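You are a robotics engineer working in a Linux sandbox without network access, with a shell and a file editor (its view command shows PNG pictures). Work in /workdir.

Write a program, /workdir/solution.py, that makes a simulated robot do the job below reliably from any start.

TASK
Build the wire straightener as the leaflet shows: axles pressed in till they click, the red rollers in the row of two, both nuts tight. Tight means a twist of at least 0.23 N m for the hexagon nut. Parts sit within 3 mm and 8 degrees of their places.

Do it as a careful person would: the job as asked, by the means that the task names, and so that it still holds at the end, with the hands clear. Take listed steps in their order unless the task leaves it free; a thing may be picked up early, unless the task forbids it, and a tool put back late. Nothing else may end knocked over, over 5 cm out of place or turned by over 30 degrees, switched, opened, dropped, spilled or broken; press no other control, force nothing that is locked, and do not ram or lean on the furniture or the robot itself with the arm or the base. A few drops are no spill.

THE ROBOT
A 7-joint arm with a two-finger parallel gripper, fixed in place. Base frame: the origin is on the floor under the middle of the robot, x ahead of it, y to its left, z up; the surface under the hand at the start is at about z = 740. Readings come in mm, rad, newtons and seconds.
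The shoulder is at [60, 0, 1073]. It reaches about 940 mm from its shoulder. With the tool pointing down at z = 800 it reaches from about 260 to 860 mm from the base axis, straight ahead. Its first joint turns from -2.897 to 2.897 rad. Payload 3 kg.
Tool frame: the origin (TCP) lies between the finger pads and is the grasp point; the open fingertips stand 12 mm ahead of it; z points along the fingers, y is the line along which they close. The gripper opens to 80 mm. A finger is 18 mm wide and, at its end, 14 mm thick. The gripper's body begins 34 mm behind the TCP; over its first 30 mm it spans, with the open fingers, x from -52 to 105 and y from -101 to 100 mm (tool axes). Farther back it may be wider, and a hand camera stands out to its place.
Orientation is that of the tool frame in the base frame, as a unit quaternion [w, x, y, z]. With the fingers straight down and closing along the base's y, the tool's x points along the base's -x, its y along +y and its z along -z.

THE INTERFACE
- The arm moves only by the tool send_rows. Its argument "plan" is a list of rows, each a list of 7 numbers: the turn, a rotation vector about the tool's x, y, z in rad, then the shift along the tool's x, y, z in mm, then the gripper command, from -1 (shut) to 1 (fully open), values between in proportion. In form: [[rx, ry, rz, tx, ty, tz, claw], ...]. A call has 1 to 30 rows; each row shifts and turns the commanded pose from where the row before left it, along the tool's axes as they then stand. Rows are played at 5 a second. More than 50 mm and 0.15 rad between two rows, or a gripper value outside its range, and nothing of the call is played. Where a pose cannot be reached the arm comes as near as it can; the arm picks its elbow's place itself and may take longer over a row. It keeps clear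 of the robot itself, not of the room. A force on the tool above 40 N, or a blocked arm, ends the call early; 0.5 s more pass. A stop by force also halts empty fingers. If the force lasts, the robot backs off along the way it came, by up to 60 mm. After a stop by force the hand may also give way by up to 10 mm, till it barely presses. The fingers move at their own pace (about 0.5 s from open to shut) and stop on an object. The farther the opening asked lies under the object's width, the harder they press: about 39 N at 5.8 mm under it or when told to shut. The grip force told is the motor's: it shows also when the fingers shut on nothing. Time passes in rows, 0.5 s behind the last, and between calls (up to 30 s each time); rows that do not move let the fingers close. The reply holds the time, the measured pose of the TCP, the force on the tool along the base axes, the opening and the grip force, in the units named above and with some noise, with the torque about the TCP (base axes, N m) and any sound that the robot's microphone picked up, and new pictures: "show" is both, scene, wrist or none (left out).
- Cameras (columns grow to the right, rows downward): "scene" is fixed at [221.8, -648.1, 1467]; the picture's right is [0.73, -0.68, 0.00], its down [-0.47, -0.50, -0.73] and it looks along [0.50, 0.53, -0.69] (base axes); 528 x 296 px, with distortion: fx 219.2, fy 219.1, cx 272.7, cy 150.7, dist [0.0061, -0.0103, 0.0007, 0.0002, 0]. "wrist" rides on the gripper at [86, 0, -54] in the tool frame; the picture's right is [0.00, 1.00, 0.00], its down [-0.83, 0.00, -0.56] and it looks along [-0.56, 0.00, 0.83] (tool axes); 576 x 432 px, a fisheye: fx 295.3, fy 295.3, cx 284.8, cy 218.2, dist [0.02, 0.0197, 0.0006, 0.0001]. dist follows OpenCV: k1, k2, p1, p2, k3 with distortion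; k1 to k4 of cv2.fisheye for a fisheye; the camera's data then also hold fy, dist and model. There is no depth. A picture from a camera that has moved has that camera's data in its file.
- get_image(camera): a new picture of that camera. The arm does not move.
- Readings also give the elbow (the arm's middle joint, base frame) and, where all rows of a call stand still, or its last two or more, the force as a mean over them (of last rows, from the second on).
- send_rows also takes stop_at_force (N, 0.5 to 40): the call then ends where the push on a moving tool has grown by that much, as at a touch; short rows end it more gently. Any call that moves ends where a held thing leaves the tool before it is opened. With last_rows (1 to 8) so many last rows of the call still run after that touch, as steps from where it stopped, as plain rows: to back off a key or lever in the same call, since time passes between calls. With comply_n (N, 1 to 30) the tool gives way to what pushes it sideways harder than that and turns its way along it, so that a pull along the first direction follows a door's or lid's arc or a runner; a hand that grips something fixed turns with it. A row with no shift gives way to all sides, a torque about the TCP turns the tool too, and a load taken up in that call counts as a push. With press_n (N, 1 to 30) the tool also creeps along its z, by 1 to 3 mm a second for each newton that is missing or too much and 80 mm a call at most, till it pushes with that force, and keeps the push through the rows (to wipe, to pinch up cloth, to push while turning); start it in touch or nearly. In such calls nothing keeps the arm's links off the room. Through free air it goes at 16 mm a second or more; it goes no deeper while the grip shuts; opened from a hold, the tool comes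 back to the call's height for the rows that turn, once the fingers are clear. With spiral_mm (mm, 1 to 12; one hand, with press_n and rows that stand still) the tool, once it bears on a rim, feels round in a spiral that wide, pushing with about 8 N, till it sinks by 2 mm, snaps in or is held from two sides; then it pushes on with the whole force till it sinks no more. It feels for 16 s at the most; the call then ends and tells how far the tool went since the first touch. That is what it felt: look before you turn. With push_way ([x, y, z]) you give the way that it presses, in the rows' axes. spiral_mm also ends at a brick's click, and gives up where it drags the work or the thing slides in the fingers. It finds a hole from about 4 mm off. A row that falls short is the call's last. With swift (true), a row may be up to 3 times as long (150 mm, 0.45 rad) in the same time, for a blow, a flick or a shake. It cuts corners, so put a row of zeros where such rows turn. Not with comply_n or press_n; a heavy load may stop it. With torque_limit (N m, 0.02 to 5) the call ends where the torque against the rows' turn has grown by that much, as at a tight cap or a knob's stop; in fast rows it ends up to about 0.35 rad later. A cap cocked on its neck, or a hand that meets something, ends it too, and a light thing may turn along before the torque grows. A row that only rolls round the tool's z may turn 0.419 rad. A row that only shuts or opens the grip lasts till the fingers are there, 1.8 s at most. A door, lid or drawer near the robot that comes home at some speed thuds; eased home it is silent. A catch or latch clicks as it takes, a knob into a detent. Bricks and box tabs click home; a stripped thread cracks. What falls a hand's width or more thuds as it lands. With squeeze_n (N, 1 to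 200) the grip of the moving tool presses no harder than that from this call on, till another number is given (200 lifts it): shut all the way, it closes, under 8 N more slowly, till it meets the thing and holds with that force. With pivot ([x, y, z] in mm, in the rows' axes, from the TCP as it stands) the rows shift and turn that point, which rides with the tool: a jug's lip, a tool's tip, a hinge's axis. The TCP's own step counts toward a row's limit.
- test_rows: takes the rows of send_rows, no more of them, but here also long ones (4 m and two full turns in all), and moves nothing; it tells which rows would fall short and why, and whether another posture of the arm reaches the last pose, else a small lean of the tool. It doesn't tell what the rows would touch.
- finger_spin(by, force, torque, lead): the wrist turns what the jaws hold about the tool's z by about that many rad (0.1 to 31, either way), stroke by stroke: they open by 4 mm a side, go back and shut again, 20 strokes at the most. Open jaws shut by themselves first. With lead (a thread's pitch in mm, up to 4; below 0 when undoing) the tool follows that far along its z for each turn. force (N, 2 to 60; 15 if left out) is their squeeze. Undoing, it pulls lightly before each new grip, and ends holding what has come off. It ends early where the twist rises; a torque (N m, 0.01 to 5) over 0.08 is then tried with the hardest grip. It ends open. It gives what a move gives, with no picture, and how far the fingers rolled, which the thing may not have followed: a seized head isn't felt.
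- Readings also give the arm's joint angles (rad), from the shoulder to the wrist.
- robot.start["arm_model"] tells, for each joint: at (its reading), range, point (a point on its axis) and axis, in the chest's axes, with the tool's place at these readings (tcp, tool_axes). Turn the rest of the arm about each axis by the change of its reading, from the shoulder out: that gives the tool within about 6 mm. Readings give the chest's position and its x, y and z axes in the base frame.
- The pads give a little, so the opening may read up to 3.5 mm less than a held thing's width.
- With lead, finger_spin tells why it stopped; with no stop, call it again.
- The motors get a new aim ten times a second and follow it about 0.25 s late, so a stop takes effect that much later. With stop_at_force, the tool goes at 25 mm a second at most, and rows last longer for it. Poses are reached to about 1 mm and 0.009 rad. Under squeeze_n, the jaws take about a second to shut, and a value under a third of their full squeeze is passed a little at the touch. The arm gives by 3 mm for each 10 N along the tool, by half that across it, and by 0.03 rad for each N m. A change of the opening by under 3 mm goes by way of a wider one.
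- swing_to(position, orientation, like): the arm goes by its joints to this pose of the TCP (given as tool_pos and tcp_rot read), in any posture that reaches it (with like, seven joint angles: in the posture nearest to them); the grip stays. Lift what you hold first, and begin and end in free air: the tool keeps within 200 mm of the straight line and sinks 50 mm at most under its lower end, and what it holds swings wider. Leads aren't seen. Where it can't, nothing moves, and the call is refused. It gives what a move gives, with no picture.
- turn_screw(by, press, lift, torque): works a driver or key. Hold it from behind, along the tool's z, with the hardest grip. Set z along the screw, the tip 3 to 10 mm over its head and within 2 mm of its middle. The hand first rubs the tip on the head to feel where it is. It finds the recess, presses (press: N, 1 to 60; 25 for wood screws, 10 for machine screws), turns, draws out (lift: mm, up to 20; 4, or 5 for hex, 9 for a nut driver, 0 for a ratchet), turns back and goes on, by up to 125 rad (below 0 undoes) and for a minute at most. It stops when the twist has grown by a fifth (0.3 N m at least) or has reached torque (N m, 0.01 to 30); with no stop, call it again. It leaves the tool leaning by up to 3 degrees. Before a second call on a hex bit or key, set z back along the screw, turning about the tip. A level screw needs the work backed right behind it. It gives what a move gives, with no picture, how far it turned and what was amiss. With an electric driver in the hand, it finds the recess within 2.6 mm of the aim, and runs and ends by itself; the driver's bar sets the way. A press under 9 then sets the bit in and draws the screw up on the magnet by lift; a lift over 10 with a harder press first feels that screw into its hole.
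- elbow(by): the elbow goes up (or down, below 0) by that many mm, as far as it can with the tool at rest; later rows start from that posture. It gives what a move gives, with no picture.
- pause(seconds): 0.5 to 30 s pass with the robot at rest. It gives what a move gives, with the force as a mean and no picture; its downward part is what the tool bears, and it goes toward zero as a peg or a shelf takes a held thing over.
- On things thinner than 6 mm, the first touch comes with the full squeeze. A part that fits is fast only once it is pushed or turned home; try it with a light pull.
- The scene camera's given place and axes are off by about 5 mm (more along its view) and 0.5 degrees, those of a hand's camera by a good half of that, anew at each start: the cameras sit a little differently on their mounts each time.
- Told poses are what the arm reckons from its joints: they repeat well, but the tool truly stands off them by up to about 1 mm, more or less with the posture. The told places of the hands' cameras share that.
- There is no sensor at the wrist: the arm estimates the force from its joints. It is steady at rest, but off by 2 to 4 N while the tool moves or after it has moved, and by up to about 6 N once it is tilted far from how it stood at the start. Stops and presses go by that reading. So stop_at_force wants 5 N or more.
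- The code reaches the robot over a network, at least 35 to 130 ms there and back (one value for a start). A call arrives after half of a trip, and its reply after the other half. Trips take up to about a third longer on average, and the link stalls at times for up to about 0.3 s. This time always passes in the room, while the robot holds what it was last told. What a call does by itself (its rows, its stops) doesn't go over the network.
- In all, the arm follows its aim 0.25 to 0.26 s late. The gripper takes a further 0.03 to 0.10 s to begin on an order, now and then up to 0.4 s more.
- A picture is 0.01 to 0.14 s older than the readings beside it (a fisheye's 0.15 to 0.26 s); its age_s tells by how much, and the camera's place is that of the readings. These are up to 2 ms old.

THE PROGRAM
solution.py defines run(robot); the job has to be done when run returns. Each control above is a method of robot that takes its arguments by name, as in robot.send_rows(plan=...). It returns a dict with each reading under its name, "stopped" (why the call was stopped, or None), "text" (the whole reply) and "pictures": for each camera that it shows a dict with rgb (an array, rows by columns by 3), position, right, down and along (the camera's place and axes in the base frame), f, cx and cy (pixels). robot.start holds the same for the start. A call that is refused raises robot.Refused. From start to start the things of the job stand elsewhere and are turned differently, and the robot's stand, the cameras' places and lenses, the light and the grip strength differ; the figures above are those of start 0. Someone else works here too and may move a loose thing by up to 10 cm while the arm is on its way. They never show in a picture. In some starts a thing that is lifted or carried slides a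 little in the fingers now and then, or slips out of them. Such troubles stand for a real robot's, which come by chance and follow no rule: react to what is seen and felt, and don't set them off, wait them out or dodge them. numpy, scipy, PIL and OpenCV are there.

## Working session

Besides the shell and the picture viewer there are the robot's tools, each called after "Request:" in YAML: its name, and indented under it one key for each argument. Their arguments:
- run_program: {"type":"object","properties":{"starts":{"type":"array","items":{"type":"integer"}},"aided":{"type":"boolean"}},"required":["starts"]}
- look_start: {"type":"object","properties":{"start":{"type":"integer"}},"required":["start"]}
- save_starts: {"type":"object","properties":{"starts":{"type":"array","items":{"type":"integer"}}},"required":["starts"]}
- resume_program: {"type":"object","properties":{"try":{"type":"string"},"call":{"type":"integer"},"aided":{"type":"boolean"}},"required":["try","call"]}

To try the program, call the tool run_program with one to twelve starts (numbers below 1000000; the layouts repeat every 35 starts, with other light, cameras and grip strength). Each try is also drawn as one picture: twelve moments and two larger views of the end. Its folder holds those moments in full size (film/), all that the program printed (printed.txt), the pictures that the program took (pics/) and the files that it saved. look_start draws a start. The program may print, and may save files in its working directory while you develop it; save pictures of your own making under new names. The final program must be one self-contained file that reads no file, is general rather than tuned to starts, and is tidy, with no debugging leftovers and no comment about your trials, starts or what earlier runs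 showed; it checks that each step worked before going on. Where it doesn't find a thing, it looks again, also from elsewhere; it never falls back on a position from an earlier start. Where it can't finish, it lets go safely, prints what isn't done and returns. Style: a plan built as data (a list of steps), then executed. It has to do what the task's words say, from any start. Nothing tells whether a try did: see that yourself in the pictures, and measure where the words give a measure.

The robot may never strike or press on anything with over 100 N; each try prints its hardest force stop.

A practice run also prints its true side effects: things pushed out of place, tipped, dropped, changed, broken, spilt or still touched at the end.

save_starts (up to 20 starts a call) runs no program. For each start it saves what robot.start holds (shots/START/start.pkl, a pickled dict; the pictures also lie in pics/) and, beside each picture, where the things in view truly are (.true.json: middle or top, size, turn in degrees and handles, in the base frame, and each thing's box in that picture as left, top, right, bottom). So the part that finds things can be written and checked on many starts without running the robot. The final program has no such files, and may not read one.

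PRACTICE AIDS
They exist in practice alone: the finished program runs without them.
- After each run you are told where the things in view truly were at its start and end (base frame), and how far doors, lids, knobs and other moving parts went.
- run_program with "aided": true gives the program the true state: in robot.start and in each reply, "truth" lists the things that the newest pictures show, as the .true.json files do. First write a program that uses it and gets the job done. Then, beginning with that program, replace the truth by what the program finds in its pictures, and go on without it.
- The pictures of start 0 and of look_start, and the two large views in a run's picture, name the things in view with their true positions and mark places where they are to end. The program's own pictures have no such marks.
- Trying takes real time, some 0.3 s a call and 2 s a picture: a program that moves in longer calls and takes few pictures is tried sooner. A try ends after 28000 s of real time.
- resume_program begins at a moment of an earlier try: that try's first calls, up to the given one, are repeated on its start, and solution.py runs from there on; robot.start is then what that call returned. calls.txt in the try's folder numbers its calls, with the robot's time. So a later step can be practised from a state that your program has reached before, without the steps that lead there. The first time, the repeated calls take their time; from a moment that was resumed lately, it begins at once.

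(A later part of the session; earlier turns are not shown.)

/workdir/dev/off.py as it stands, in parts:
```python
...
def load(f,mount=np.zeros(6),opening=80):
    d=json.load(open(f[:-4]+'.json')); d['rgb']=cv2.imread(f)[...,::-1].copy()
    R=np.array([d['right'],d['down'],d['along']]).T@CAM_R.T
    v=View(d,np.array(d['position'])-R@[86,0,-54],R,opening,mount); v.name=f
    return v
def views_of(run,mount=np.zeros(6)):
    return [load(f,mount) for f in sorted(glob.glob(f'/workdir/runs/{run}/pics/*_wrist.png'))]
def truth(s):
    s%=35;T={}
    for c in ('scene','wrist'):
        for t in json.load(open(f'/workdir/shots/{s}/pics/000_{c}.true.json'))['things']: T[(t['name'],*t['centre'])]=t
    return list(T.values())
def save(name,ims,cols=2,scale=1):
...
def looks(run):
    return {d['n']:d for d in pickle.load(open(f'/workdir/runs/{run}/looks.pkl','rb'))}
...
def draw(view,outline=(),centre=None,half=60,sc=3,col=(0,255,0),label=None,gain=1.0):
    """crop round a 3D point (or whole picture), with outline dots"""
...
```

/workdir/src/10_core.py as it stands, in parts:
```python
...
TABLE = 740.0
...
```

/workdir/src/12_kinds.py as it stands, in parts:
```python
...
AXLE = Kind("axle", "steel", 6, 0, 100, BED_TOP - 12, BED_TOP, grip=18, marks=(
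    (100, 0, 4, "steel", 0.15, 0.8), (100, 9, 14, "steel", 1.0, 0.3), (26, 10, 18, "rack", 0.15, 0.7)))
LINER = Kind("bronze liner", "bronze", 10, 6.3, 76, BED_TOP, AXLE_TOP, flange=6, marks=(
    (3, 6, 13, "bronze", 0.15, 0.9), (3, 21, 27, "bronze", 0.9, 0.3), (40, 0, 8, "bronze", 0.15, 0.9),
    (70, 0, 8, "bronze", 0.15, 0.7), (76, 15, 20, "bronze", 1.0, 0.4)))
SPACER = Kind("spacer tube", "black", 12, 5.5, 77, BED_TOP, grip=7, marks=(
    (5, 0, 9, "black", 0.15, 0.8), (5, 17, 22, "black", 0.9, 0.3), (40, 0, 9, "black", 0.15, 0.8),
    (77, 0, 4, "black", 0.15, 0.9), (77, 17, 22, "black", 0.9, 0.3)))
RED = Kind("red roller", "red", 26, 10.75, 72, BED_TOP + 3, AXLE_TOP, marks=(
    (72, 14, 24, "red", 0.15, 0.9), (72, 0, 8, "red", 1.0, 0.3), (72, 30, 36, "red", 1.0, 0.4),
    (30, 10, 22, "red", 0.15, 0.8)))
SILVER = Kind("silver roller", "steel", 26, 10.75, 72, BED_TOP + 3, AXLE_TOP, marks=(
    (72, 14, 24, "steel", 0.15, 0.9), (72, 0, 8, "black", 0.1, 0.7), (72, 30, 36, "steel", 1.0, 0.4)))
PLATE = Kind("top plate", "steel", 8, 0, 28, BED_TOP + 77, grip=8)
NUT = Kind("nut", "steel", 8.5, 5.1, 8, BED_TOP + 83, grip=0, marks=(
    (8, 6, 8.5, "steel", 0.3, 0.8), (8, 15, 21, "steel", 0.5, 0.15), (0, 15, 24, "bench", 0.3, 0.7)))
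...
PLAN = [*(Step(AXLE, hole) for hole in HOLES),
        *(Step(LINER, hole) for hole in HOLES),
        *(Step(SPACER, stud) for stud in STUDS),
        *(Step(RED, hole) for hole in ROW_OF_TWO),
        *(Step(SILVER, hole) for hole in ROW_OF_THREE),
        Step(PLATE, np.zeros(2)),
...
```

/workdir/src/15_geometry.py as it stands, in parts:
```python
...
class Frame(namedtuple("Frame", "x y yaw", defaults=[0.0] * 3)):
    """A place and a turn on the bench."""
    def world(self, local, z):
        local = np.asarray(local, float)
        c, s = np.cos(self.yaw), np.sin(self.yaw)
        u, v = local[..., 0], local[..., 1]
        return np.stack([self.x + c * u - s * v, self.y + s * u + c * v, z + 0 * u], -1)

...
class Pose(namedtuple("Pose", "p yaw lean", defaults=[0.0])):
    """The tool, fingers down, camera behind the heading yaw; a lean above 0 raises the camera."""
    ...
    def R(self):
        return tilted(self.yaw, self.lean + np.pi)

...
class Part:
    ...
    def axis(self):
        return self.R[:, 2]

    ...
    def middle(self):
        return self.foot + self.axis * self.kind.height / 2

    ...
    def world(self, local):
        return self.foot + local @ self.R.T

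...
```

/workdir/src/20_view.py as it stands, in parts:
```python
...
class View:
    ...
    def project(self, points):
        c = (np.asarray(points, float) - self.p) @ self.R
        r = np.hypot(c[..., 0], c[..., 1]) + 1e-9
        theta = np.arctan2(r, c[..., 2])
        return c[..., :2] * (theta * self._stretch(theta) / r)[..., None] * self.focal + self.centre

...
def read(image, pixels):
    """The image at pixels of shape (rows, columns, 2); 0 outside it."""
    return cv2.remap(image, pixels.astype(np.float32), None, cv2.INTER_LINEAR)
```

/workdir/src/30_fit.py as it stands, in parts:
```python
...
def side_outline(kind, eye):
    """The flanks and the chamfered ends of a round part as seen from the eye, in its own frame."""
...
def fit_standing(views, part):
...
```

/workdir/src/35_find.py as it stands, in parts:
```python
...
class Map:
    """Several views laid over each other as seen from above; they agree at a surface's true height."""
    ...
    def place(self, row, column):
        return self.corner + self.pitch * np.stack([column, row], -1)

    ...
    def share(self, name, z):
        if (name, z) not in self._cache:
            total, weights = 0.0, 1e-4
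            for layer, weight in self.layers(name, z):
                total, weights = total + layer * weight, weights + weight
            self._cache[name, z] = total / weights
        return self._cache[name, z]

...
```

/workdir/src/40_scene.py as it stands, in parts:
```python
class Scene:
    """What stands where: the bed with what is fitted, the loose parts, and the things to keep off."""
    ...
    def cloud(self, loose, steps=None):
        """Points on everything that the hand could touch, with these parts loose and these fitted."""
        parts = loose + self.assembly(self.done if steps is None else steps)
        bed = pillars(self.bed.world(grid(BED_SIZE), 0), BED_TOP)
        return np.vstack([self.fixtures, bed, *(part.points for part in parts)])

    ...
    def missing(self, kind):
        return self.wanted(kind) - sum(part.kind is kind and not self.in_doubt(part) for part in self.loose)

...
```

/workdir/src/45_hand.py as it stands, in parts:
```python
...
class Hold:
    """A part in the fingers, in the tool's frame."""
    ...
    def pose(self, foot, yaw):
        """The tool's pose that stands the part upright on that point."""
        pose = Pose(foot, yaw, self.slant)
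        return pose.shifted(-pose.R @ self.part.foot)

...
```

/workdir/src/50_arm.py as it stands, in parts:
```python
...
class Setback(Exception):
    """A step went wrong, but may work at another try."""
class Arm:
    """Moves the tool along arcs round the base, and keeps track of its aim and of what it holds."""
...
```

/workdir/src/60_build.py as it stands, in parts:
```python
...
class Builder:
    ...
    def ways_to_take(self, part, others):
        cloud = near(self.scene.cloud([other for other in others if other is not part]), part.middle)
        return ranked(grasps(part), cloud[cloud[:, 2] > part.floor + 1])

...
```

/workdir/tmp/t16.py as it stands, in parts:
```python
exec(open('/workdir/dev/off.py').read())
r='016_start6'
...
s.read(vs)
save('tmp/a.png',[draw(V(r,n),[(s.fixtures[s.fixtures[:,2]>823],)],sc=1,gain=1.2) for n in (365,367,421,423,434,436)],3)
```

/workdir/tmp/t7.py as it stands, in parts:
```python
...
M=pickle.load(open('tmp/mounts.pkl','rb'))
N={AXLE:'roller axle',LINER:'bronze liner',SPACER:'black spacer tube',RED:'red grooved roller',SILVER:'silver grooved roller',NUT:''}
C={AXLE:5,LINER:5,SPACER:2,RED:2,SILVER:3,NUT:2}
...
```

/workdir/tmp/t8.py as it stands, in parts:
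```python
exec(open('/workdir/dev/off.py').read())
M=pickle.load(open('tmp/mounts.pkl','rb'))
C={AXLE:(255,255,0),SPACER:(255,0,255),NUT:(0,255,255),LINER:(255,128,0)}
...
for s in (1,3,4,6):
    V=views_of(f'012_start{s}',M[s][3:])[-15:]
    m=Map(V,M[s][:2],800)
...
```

```bash
cd /workdir; cat > dev/hook.py <<'E'


# ---- dev hook
import sys as _sys, pickle as _pk, time as _time
_L = open('log.txt', 'w'); _LOOKS = []; _N = [0]
def _log(*a):
    print(*a, file=_L, flush=True)
def _f(x):
    if isinstance(x, Pose): return f'Pose({np.round(x.p,1).tolist()},{x.yaw:.2f},{x.lean:.2f})'
    if isinstance(x, Frame): return f'({x.x:.1f},{x.y:.1f},{np.degrees(x.yaw):.1f})'
    if isinstance(x, Part): return f'{x.kind.name}@{_f(x.place)}' + (f'z{x.floor:.0f}' if abs(x.floor-742) > 3 else '') + ('' if x.axis[2] > 0.999 else f'ax{x.axis[2]:.3f}')
    if isinstance(x, Kind): return x.name
    if isinstance(x, View): return f'V{getattr(x,"n",0)}'
    if isinstance(x, Hold): return f'Hold({x.kind.name},{_f(x.part.foot)},{x.slant:.3f})'
    if isinstance(x, (list, tuple)): return '[' + ' '.join(map(_f, x[:22])) + ']'
    if isinstance(x, np.ndarray): return str(np.round(x, 2).tolist()) if x.size < 12 else 'arr'
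    if isinstance(x, float): return f'{x:.2f}'
    if callable(x) or isinstance(x, (Builder, Scene, Map, Arm)): return ''
    return str(x)[:60]
class _Spy:
    def __init__(s, r): s._r = r; s.start = r.start; s.Refused = r.Refused
    def __getattr__(s, name):
        def call(**k):
            _N[0] += 1
            r = getattr(s._r, name)(**k)
            who = []; f = _sys._getframe(1)
            while f and len(who) < 3:
                if f.f_code.co_name not in ('w', 'move', '_rest', 'go', '_send', '<genexpr>', '_look', '<listcomp>'): who.append(f.f_code.co_name)
                f = f.f_back
            s.who = '<'.join(who)
            if name == 'test_rows':
                if 'would fall short' in r: _log(f'  #{_N[0]} test', r['text'][:110])
                return r
            t = [l for l in r['text'].split('\n') if not l.startswith(('joint', 'elbow', 'chest', 'tcp_rot', 'stops so', 'time_s', 'tool_pos', 'wrist_force', 'moment', 'opening', 'finger_force', 'picture', 'mean force'))]
            o = {a: b for a, b in k.items() if a not in ('plan', 'show', 'push_way')}
            _log(f'  #{_N[0]} t{r.get("time_s")} {s.who} n{len(k.get("plan",[]))} {o or ""} p{_f(np.array(r["tool_pos"]))} F{_f(np.array(r["wrist_force"]))} Mz{r["moment"][2]} o{r["opening"]} g{r["finger_force"]}', ' ; '.join(t)[:260])
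            if 'crack' in r['text']: print('CRACK', _N[0])
            return r
        return call
def _spy(owner, name, after=None):
    get = (lambda: owner[name]) if isinstance(owner, dict) else (lambda: getattr(owner, name))
    old = get()
    def w(*a, **k):
        t = _time.process_time()
        r = old(*a, **k)
        t = _time.process_time() - t
        _log(name, _f(a), '->', _f(r), after(*a) if after else '', f'cpu{t:.1f}' if t > 1 else '')
        return r
    if isinstance(owner, dict): owner[name] = w
    else: setattr(owner, name, w)
_old_look = Arm.look
def _pp(q): return (q.kind.name, q.foot.copy(), q.R.copy())
def _look(self, *a):
    v = _old_look(self, *a); v.n = _N[0]
    b = _B[0]
    _LOOKS.append(dict(n=v.n, who=self.robot.who, p=v.tool_p, R=v.tool_R, opening=v.opening, mount=self.mount, bed=b.scene.bed and tuple(b.scene.bed), done=len(b.scene.done),
                       held=self.hold and _pp(self.held), parts=[_pp(q) for q in b.scene.loose], doubted=[_pp(q) for q in b.scene.doubted], fixtures=b.scene.fixtures if 'survey' not in self.robot.who else None))
    _pk.dump(_LOOKS, open('looks.pkl', 'wb'))
    return v
Arm.look = _look
_B = [None]
_old_init = Builder.__init__
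def _init(self, robot): _B[0] = self; _old_init(self, _Spy(robot))
Builder.__init__ = _init
for _n in ('fit_standing', 'calibrate', 'fit_held', 'fit_lying', 'fit_bed'):
    if _n in globals(): _spy(globals(), _n)
for _n in ('plan_grasp', 'plan_clearing', 'plan_parking', 'line_up', 'spot_bed', 'park', 'carry_out', 'press_home', 'lower'):
    if hasattr(Builder, _n): _spy(Builder, _n)
_spy(Builder, 'pick', lambda s, *a: _f(s.arm.hold))
_spy(Scene, 'read', lambda s, *a: _f(s.loose) + _f(s.bed))
_spy(Map, 'peaks'); _spy(Map, 'match')
_old_sb = Setback.__init__
def _sb(self, *a): _log('SETBACK', *a); print('#', _N[0], end=' '); _old_sb(self, *a)
Setback.__init__ = _sb
E
cat > tmp/t9.py <<'E'
exec(open('/workdir/dev/off.py').read())
M=pickle.load(open('tmp/mounts.pkl','rb'))
N={AXLE:'roller axle',LINER:'bronze liner',SPACER:'black spacer tube',RED:'red grooved roller',SILVER:'silver grooved roller',NUT:'',PLATE:'top plate'}
def show(sc,V):
    m=Map(V,sc.bed,780)
    for v in V: v.material=(lambda old,v: (lambda n: v.rgb[...,n] if n in (0,1,2) else old(n)))(v.material,v)
    im=np.ascontiguousarray(np.dstack([m.share(k,TABLE) for k in range(3)]).astype(np.uint8))
    px=lambda p:((np.array(p[:2])-m.corner)/2).astype(int)
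    c=sc.cloud(sc.loose); c=c[np.argsort(c[:,2])]
    for p in c:
        x,y=px(p)
        if 0<=x<m.size and 0<=y<m.size: im[y,x]=(0,255,0) if p[2]<780 else (255,255,0) if p[2]<840 else (255,0,255)
    for p in sc.loose: cv2.putText(im,p.kind.name[:3]+('' if p.upright else ' L'),tuple((px(p.place)+[6,0]).tolist()),0,.4,(255,255,255))
    return im
if __name__=='__main__':
  ims=[]
  for s in M:
    V=views_of(f'012_start{s}',M[s][3:])[-15:]
    t0=time.time()
    sc=Scene(); sc.bed=Frame(*M[s][:3]); sc.read(V)
    print(s,round(time.time()-t0,1),len(sc.loose),len(sc.fixtures),len(sc.room))
    out=[]
    for p in sc.loose:
        T=np.array([t['centre'][:2] for t in truth(s) if t['name']==N[p.kind]]+[[0,0]])
        top=p.foot+p.axis*p.kind.height
        W=sorted(V,key=lambda v:np.linalg.norm(v.p-top)+1e3*(read(v.open,v.project(top[None,None]))[0,0]<1))[:2]
        f,sup=fit_standing(W,p)
        out.append(f"{p.kind.name[:3]} {min(np.linalg.norm(T-f.middle[:2],axis=1).min(),9):.1f}/{sup:.2f}")
    print('  ',' '.join(out))
    ims.append(show(sc,V))
  save('tmp/a.png',[ims[i] for i in (0,3,4,5)],2)
E
rm -f tmp/a.png; time python3 tmp/t9.py
```

```text
1 6.9 20 22355 7376
   top 0.9/0.99 red 1.1/0.82 red 0.6/0.86 sil 2.5/0.62 sil 0.8/0.64 sil 1.2/0.96 bro 0.8/0.77 bro 1.1/0.71 bro 1.0/0.69 bro 1.1/0.66 bro 0.8/0.92 spa 4.0/0.59 spa 1.0/0.74 axl 9.0/0.76 axl 9.0/0.62 axl 9.0/0.61 axl 3.8/0.78 axl 2.6/0.61 nut 9.0/0.73 nut 9.0/0.63
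2 6.7 20 24820 6566
   top 0.8/0.92 red 2.0/0.91 red 1.8/0.88 sil 2.6/0.72 sil 1.4/0.96 sil 1.3/0.85 bro 1.0/1.00 bro 0.4/1.00 bro 1.0/1.00 bro 2.5/0.95 bro 0.7/1.00 spa 0.1/0.71 spa 0.2/1.00 axl 9.0/0.65 axl 9.0/0.88 axl 9.0/0.83 axl 1.8/0.72 axl 0.8/0.88 nut 9.0/0.94 nut 9.0/0.80
3 6.7 20 23203 7713
   top 1.4/0.92 red 0.7/0.87 red 1.1/0.68 sil 1.3/0.87 sil 1.4/0.90 sil 1.2/0.65 bro 1.1/0.99 bro 0.8/0.95 bro 1.2/0.99 bro 0.8/0.82 bro 1.0/0.69 spa 1.0/0.79 spa 1.2/0.90 axl 0.6/0.78 axl 9.0/0.82 axl 0.2/0.65 axl 9.0/0.76 axl 9.0/0.78 nut 9.0/0.98 nut 9.0/0.65
4 6.8 20 22257 6897
   top 0.7/0.77 red 1.0/0.81 red 0.6/0.63 sil 0.9/0.70 sil 1.3/0.86 sil 3.8/0.84 bro 2.8/1.00 bro 0.5/1.00 bro 1.2/0.76 bro 0.6/0.73 bro 1.4/1.00 spa 0.5/0.67 spa 1.2/0.68 axl 9.0/0.74 axl 9.0/0.71 axl 1.5/0.86 axl 9.0/0.88 axl 0.9/0.86 nut 9.0/0.94 nut 9.0/0.85
5 6.8 20 23743 7617
   top 1.0/0.97 red 0.8/0.81 red 0.5/0.79 sil 1.2/0.70 sil 0.9/0.71 sil 1.0/0.64 bro 1.6/0.87 bro 1.2/1.00 bro 2.5/0.73 bro 0.6/0.80 bro 0.9/0.75 spa 4.2/0.49 spa 0.7/0.70 axl 9.0/0.69 axl 9.0/0.75 axl 9.0/0.79 axl 1.6/0.81 axl 0.5/0.75 nut 9.0/0.83 nut 9.0/0.84
6 6.8 20 23502 6633
   top 0.8/0.96 red 3.0/0.92 red 1.8/0.72 sil 1.6/0.91 sil 2.3/0.69 sil 2.3/0.84 bro 1.2/0.90 bro 0.7/1.00 bro 0.8/1.00 bro 0.4/0.84 bro 1.0/1.00 spa 4.0/0.54 spa 0.7/0.95 axl 0.3/0.90 axl 0.9/1.00 axl 9.0/0.81 axl 9.0/0.79 axl 9.0/0.72 nut 9.0/0.95 nut 9.0/0.95
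real	1m4.490s
user	1m8.291s
sys	0m4.038s
```

View /workdir/tmp/a.png

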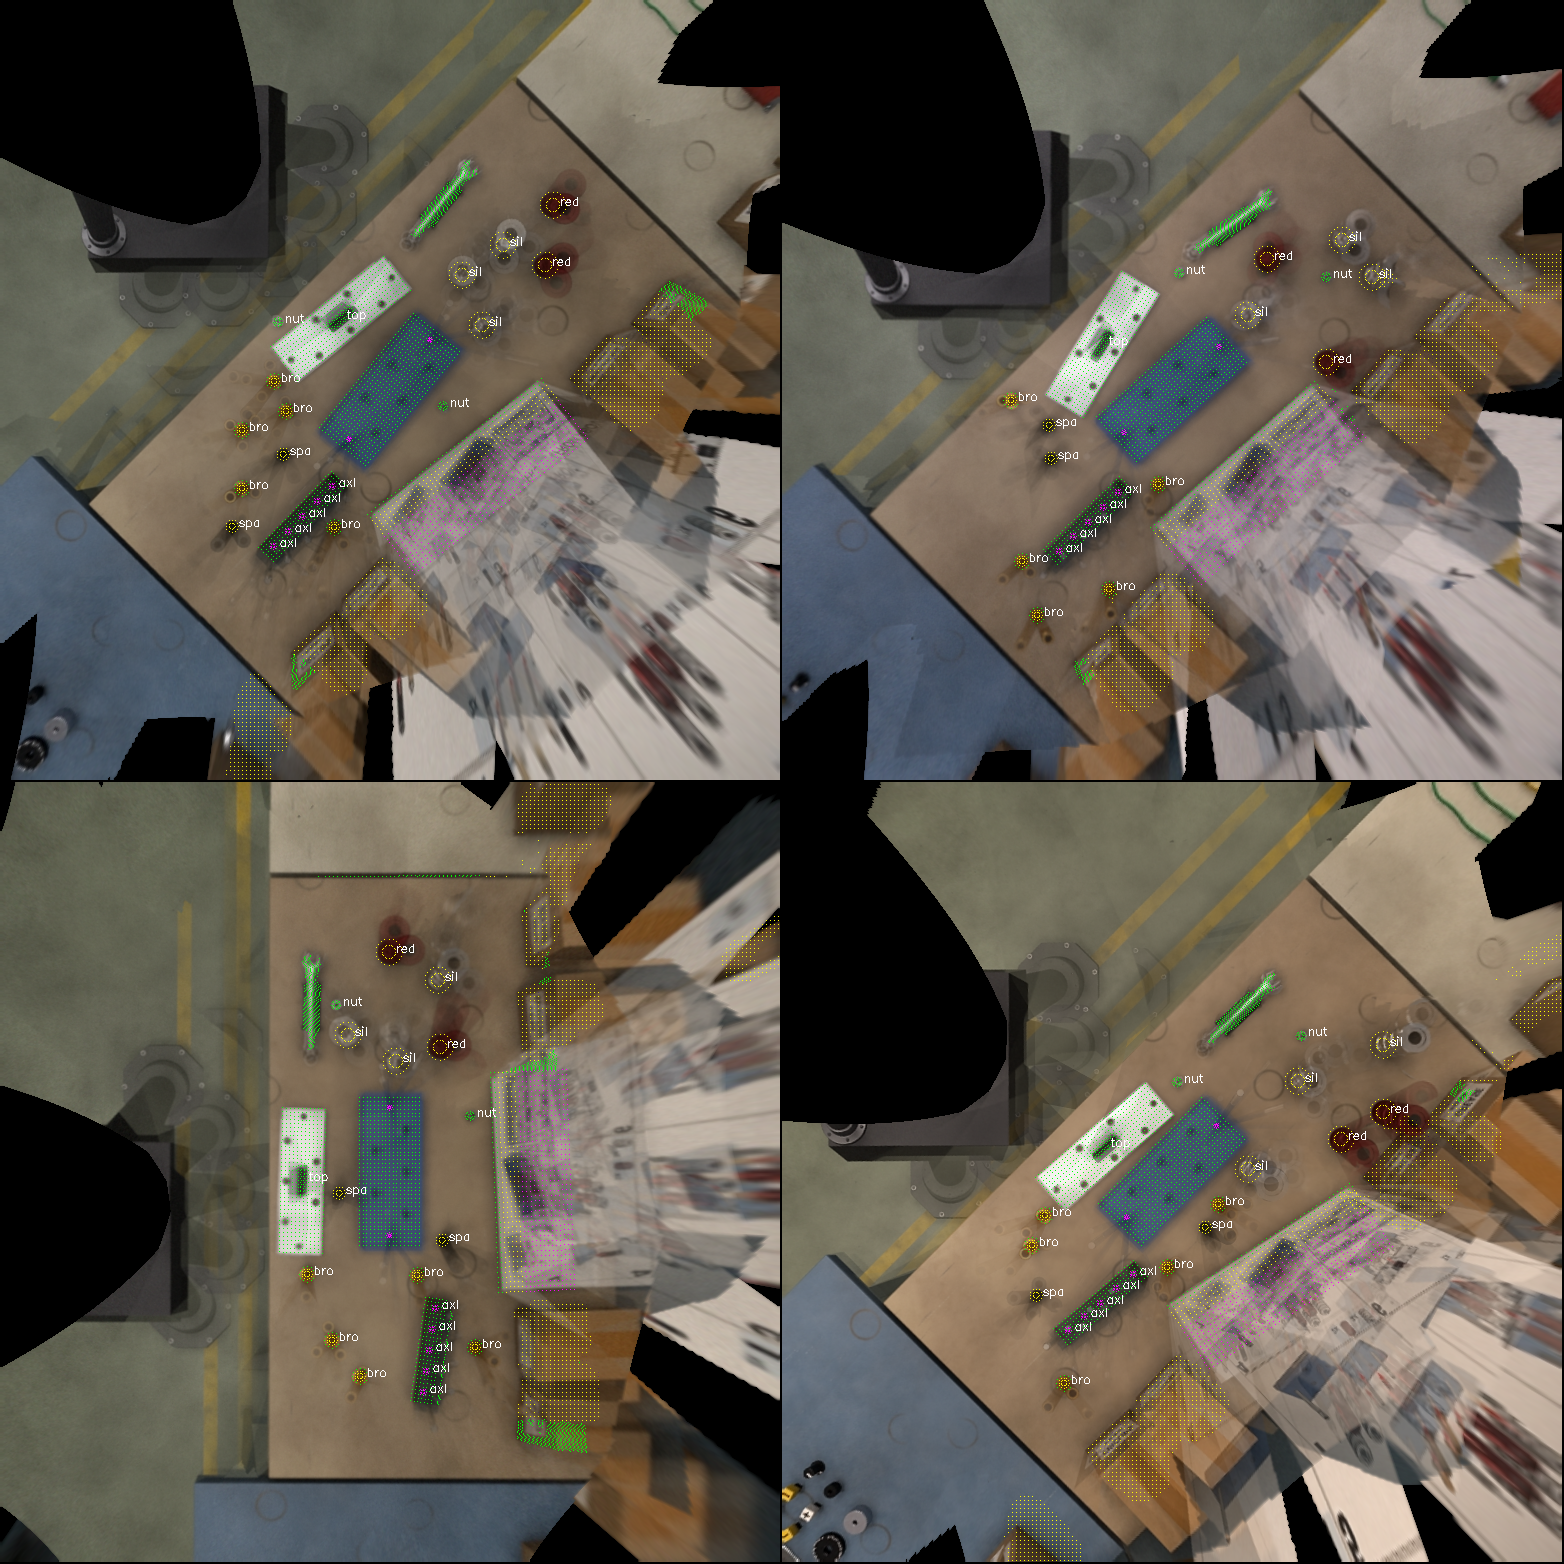

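```bash
cd /workdir; cat > tmp/t17.py <<'E'
exec(open('/workdir/tmp/t9.py').read().split("if __name__")[0])
cases=[('015_start1',207,225),('015_start1',521,539),('016_start7',428,450),('016_start6',428,446)]
ims=[]
for r,a,b in cases:
    L=looks(r); ns=[n for n in L if a<=n<=b]; Vs=[V(r,n) for n in ns]; d=L[ns[0]]
    sc=Scene(); sc.bed=Frame(*d['bed']); sc.done=PLAN[:d['done']]
    t0=time.time(); sc.read(Vs)
    print(r,ns,d['done'],round(time.time()-t0,1),{k.name:sc.missing(k) for k in KINDS.values() if sc.missing(k)})
    print('  ',[(p.kind.name,np.round(p.middle),round(np.degrees(p.place.yaw))) for p in sc.loose if not p.upright or abs(p.floor-742)>3])
    ims.append(show(sc,Vs)[130:650,130:650])
save('tmp/a.png',ims,2,1.4)
E
rm -f tmp/a.png; time python3 tmp/t17.py
```

```text
015_start1 [207, 209, 211, 213, 215, 217, 219, 221, 223, 225] 5 4.8 {}
   []
015_start1 [521, 523, 525, 527, 529, 531, 533, 535, 537, 539] 15 6.2 {}
   [('silver roller', array([678., 159., 766.]), 135)]
016_start7 [429, 431, 433, 435, 437, 439, 441, 443, 445, 447, 450] 13 6.9 {}
   [('red roller', array([ 10., 664., 766.]), 143)]
016_start6 [428, 430, 432, 434, 436, 438, 440, 442, 444, 446] 16 3.0 {}
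   []
real	0m25.394s
user	0m27.242s
sys	0m1.440s
```

View /workdir/tmp/a.png

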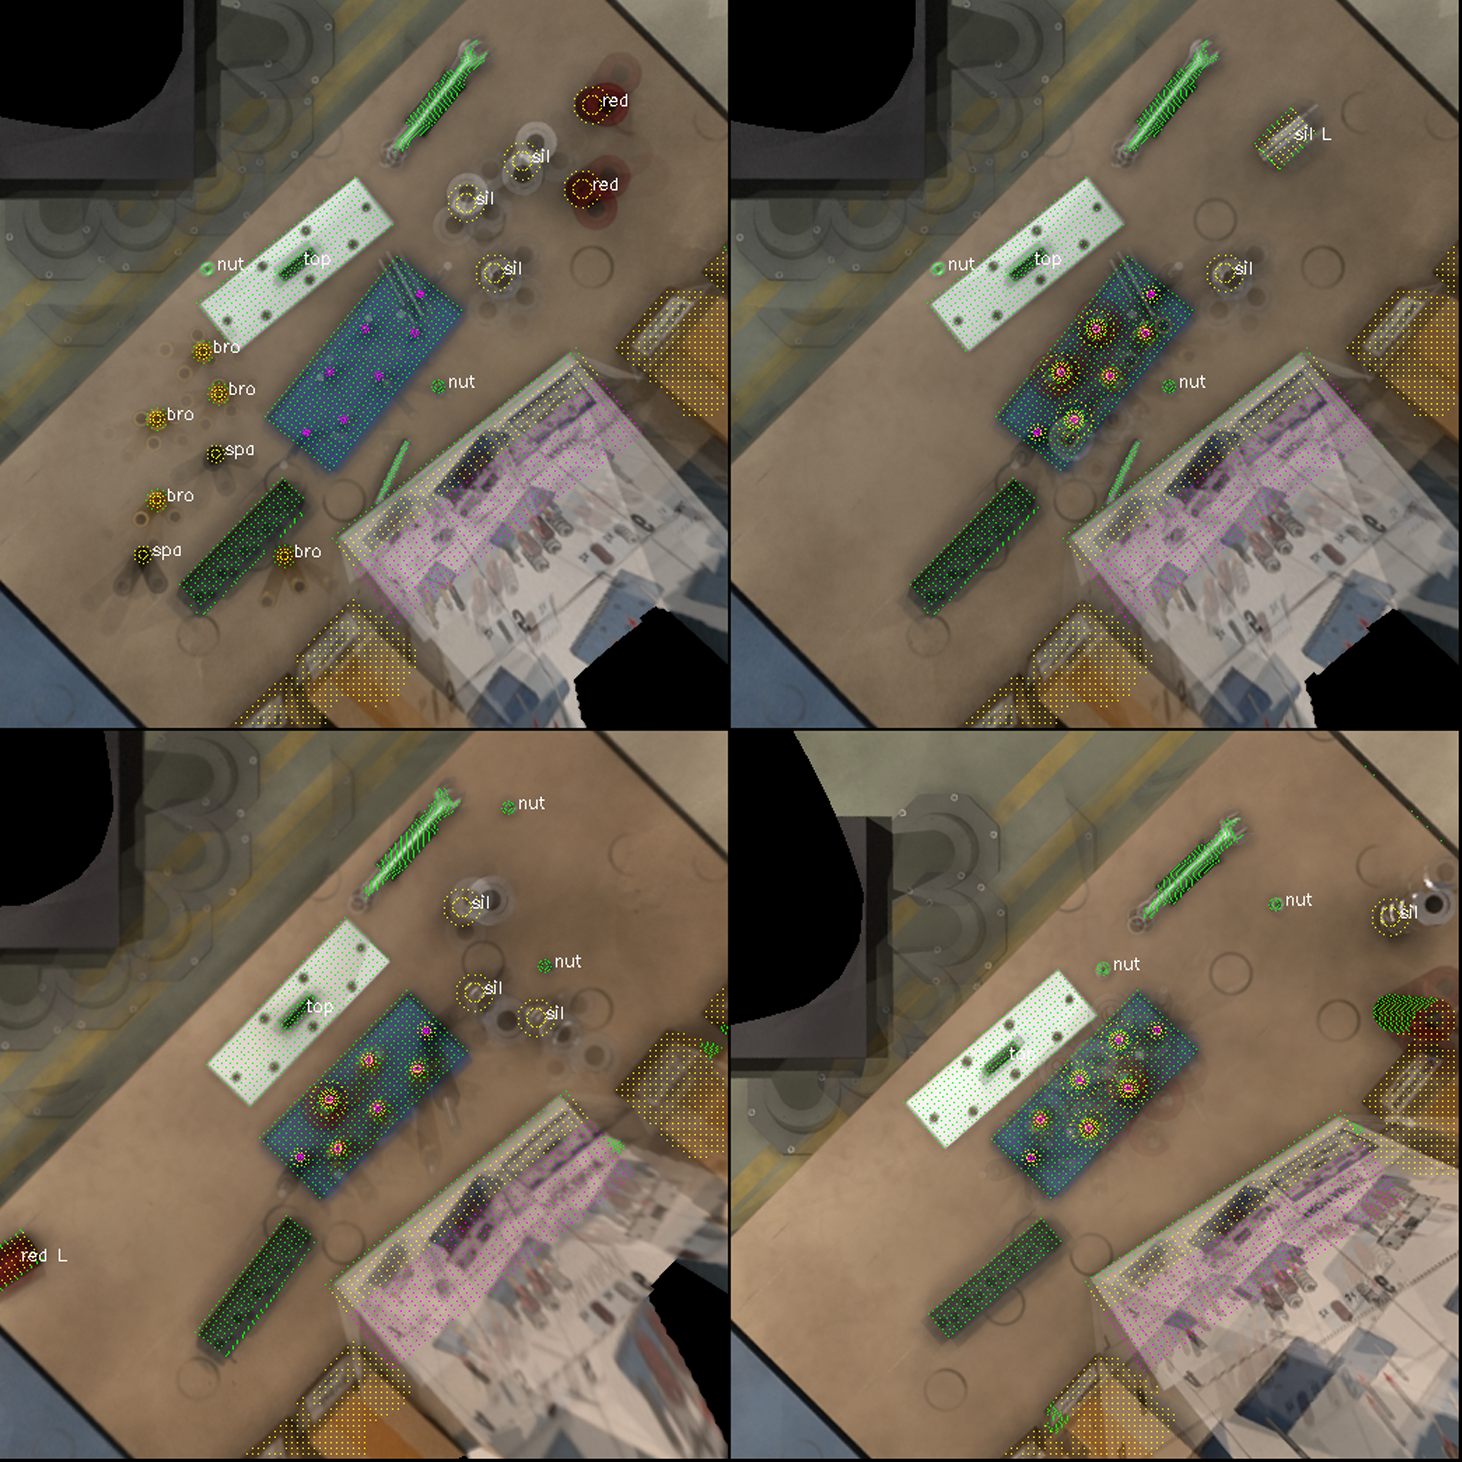

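```bash
cd /workdir; cat > tmp/t18.py <<'E'
exec(open('/workdir/tmp/t9.py').read().split("if __name__")[0])
cases=[('015_start1',207,225,3),('015_start1',521,539,15),('016_start7',428,450,13)]
ims=[]
class FakeArm:
    hold=None; p=np.array([400,200,1000.])
    def reaches(s,*a): return True
for r,a,b,done in cases:
    L=looks(r); ns=[n for n in L if a<=n<=b]; Vs=[V(r,n) for n in ns]; d=L[ns[0]]
    sc=Scene(); sc.bed=Frame(*d['bed']); sc.done=PLAN[:done]
    t0=time.time(); sc.read(Vs)
    print(r,done,round(time.time()-t0,1),{k.name:sc.missing(k) for k in KINDS.values() if sc.missing(k)})
    B=Builder.__new__(Builder); B.scene=sc; B.arm=FakeArm()
    for p in sc.loose:
        if p.upright and p.kind is not AXLE: continue
        W=sorted(Vs,key=lambda v:np.linalg.norm(v.p-p.middle)+1e3*(read(v.open,v.project(p.middle[None,None]))[0,0]<1))[:2]
        t0=time.time(); f,s=(fit_standing if p.upright else fit_lying)(W,p); t1=time.time()
        print('  ',p.kind.name,p.upright,np.round(p.middle),round(np.degrees(p.place.yaw)),'->',np.round(f.middle,1),np.round(f.axis,2),round(s,2),round(t1-t0,1))
        for v in W:
            e=(v.p-f.foot)@f.R
            ims.append(draw(v,[(f.world(l),0) for l,_ in side_outline(f.kind,e)],f.middle,45,3.5))
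        if not p.upright:
            p.foot,p.R=f.foot,f.R
            t0=time.time(); o=B.ways_to_take(p,sc.loose)
            print('     ways',len(o),round(time.time()-t0,1),[(round(q.cost),np.round(q.pose.p),round(q.pose.yaw,2),round(q.pose.lean,2),round(q.hold.slant,2),q.hold.stands) for q in o[:2]])
save('tmp/a.png',ims,4)
E
rm -f tmp/a.png; time python3 tmp/t18.py
```

```text
015_start1 3 9.2 {}
   axle True [268. 687. 820.] 0 -> [267.4 687.5 820. ] [0. 0. 1.] 0.44 0.1
   axle False [458. 371. 764.] 63 -> [459.2 370.9 761.7] [0.48 0.86 0.16] 0.7 0.3
     ways 0 0.2 []
015_start1 15 6.5 {}
   silver roller False [678. 159. 766.] 135 -> [673.5 158.5 766. ] [-0.78  0.62  0.  ] 0.8 0.2
     ways 40 0.1 [(23, array([661., 168., 766.]), np.float64(-0.67), np.float64(-0.5), 1.07, np.True_), (25, array([686., 149., 766.]), np.float64(2.47), np.float64(-0.5), 1.07, np.True_)]
016_start7 13 7.0 {}
   red roller False [ 10. 664. 766.] 143 -> [ 12.3 662.1 766. ] [-0.84  0.54  0.  ] 0.72 0.2
     ways 40 0.0 [(23, array([ 26., 654., 766.]), np.float64(2.57), np.float64(-0.5), 1.07, np.True_), (27, array([ 30., 650., 766.]), np.float64(2.57), np.float64(-0.5), 1.07, np.True_)]
real	0m25.566s
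user	0m27.471s
sys	0m1.027s
```

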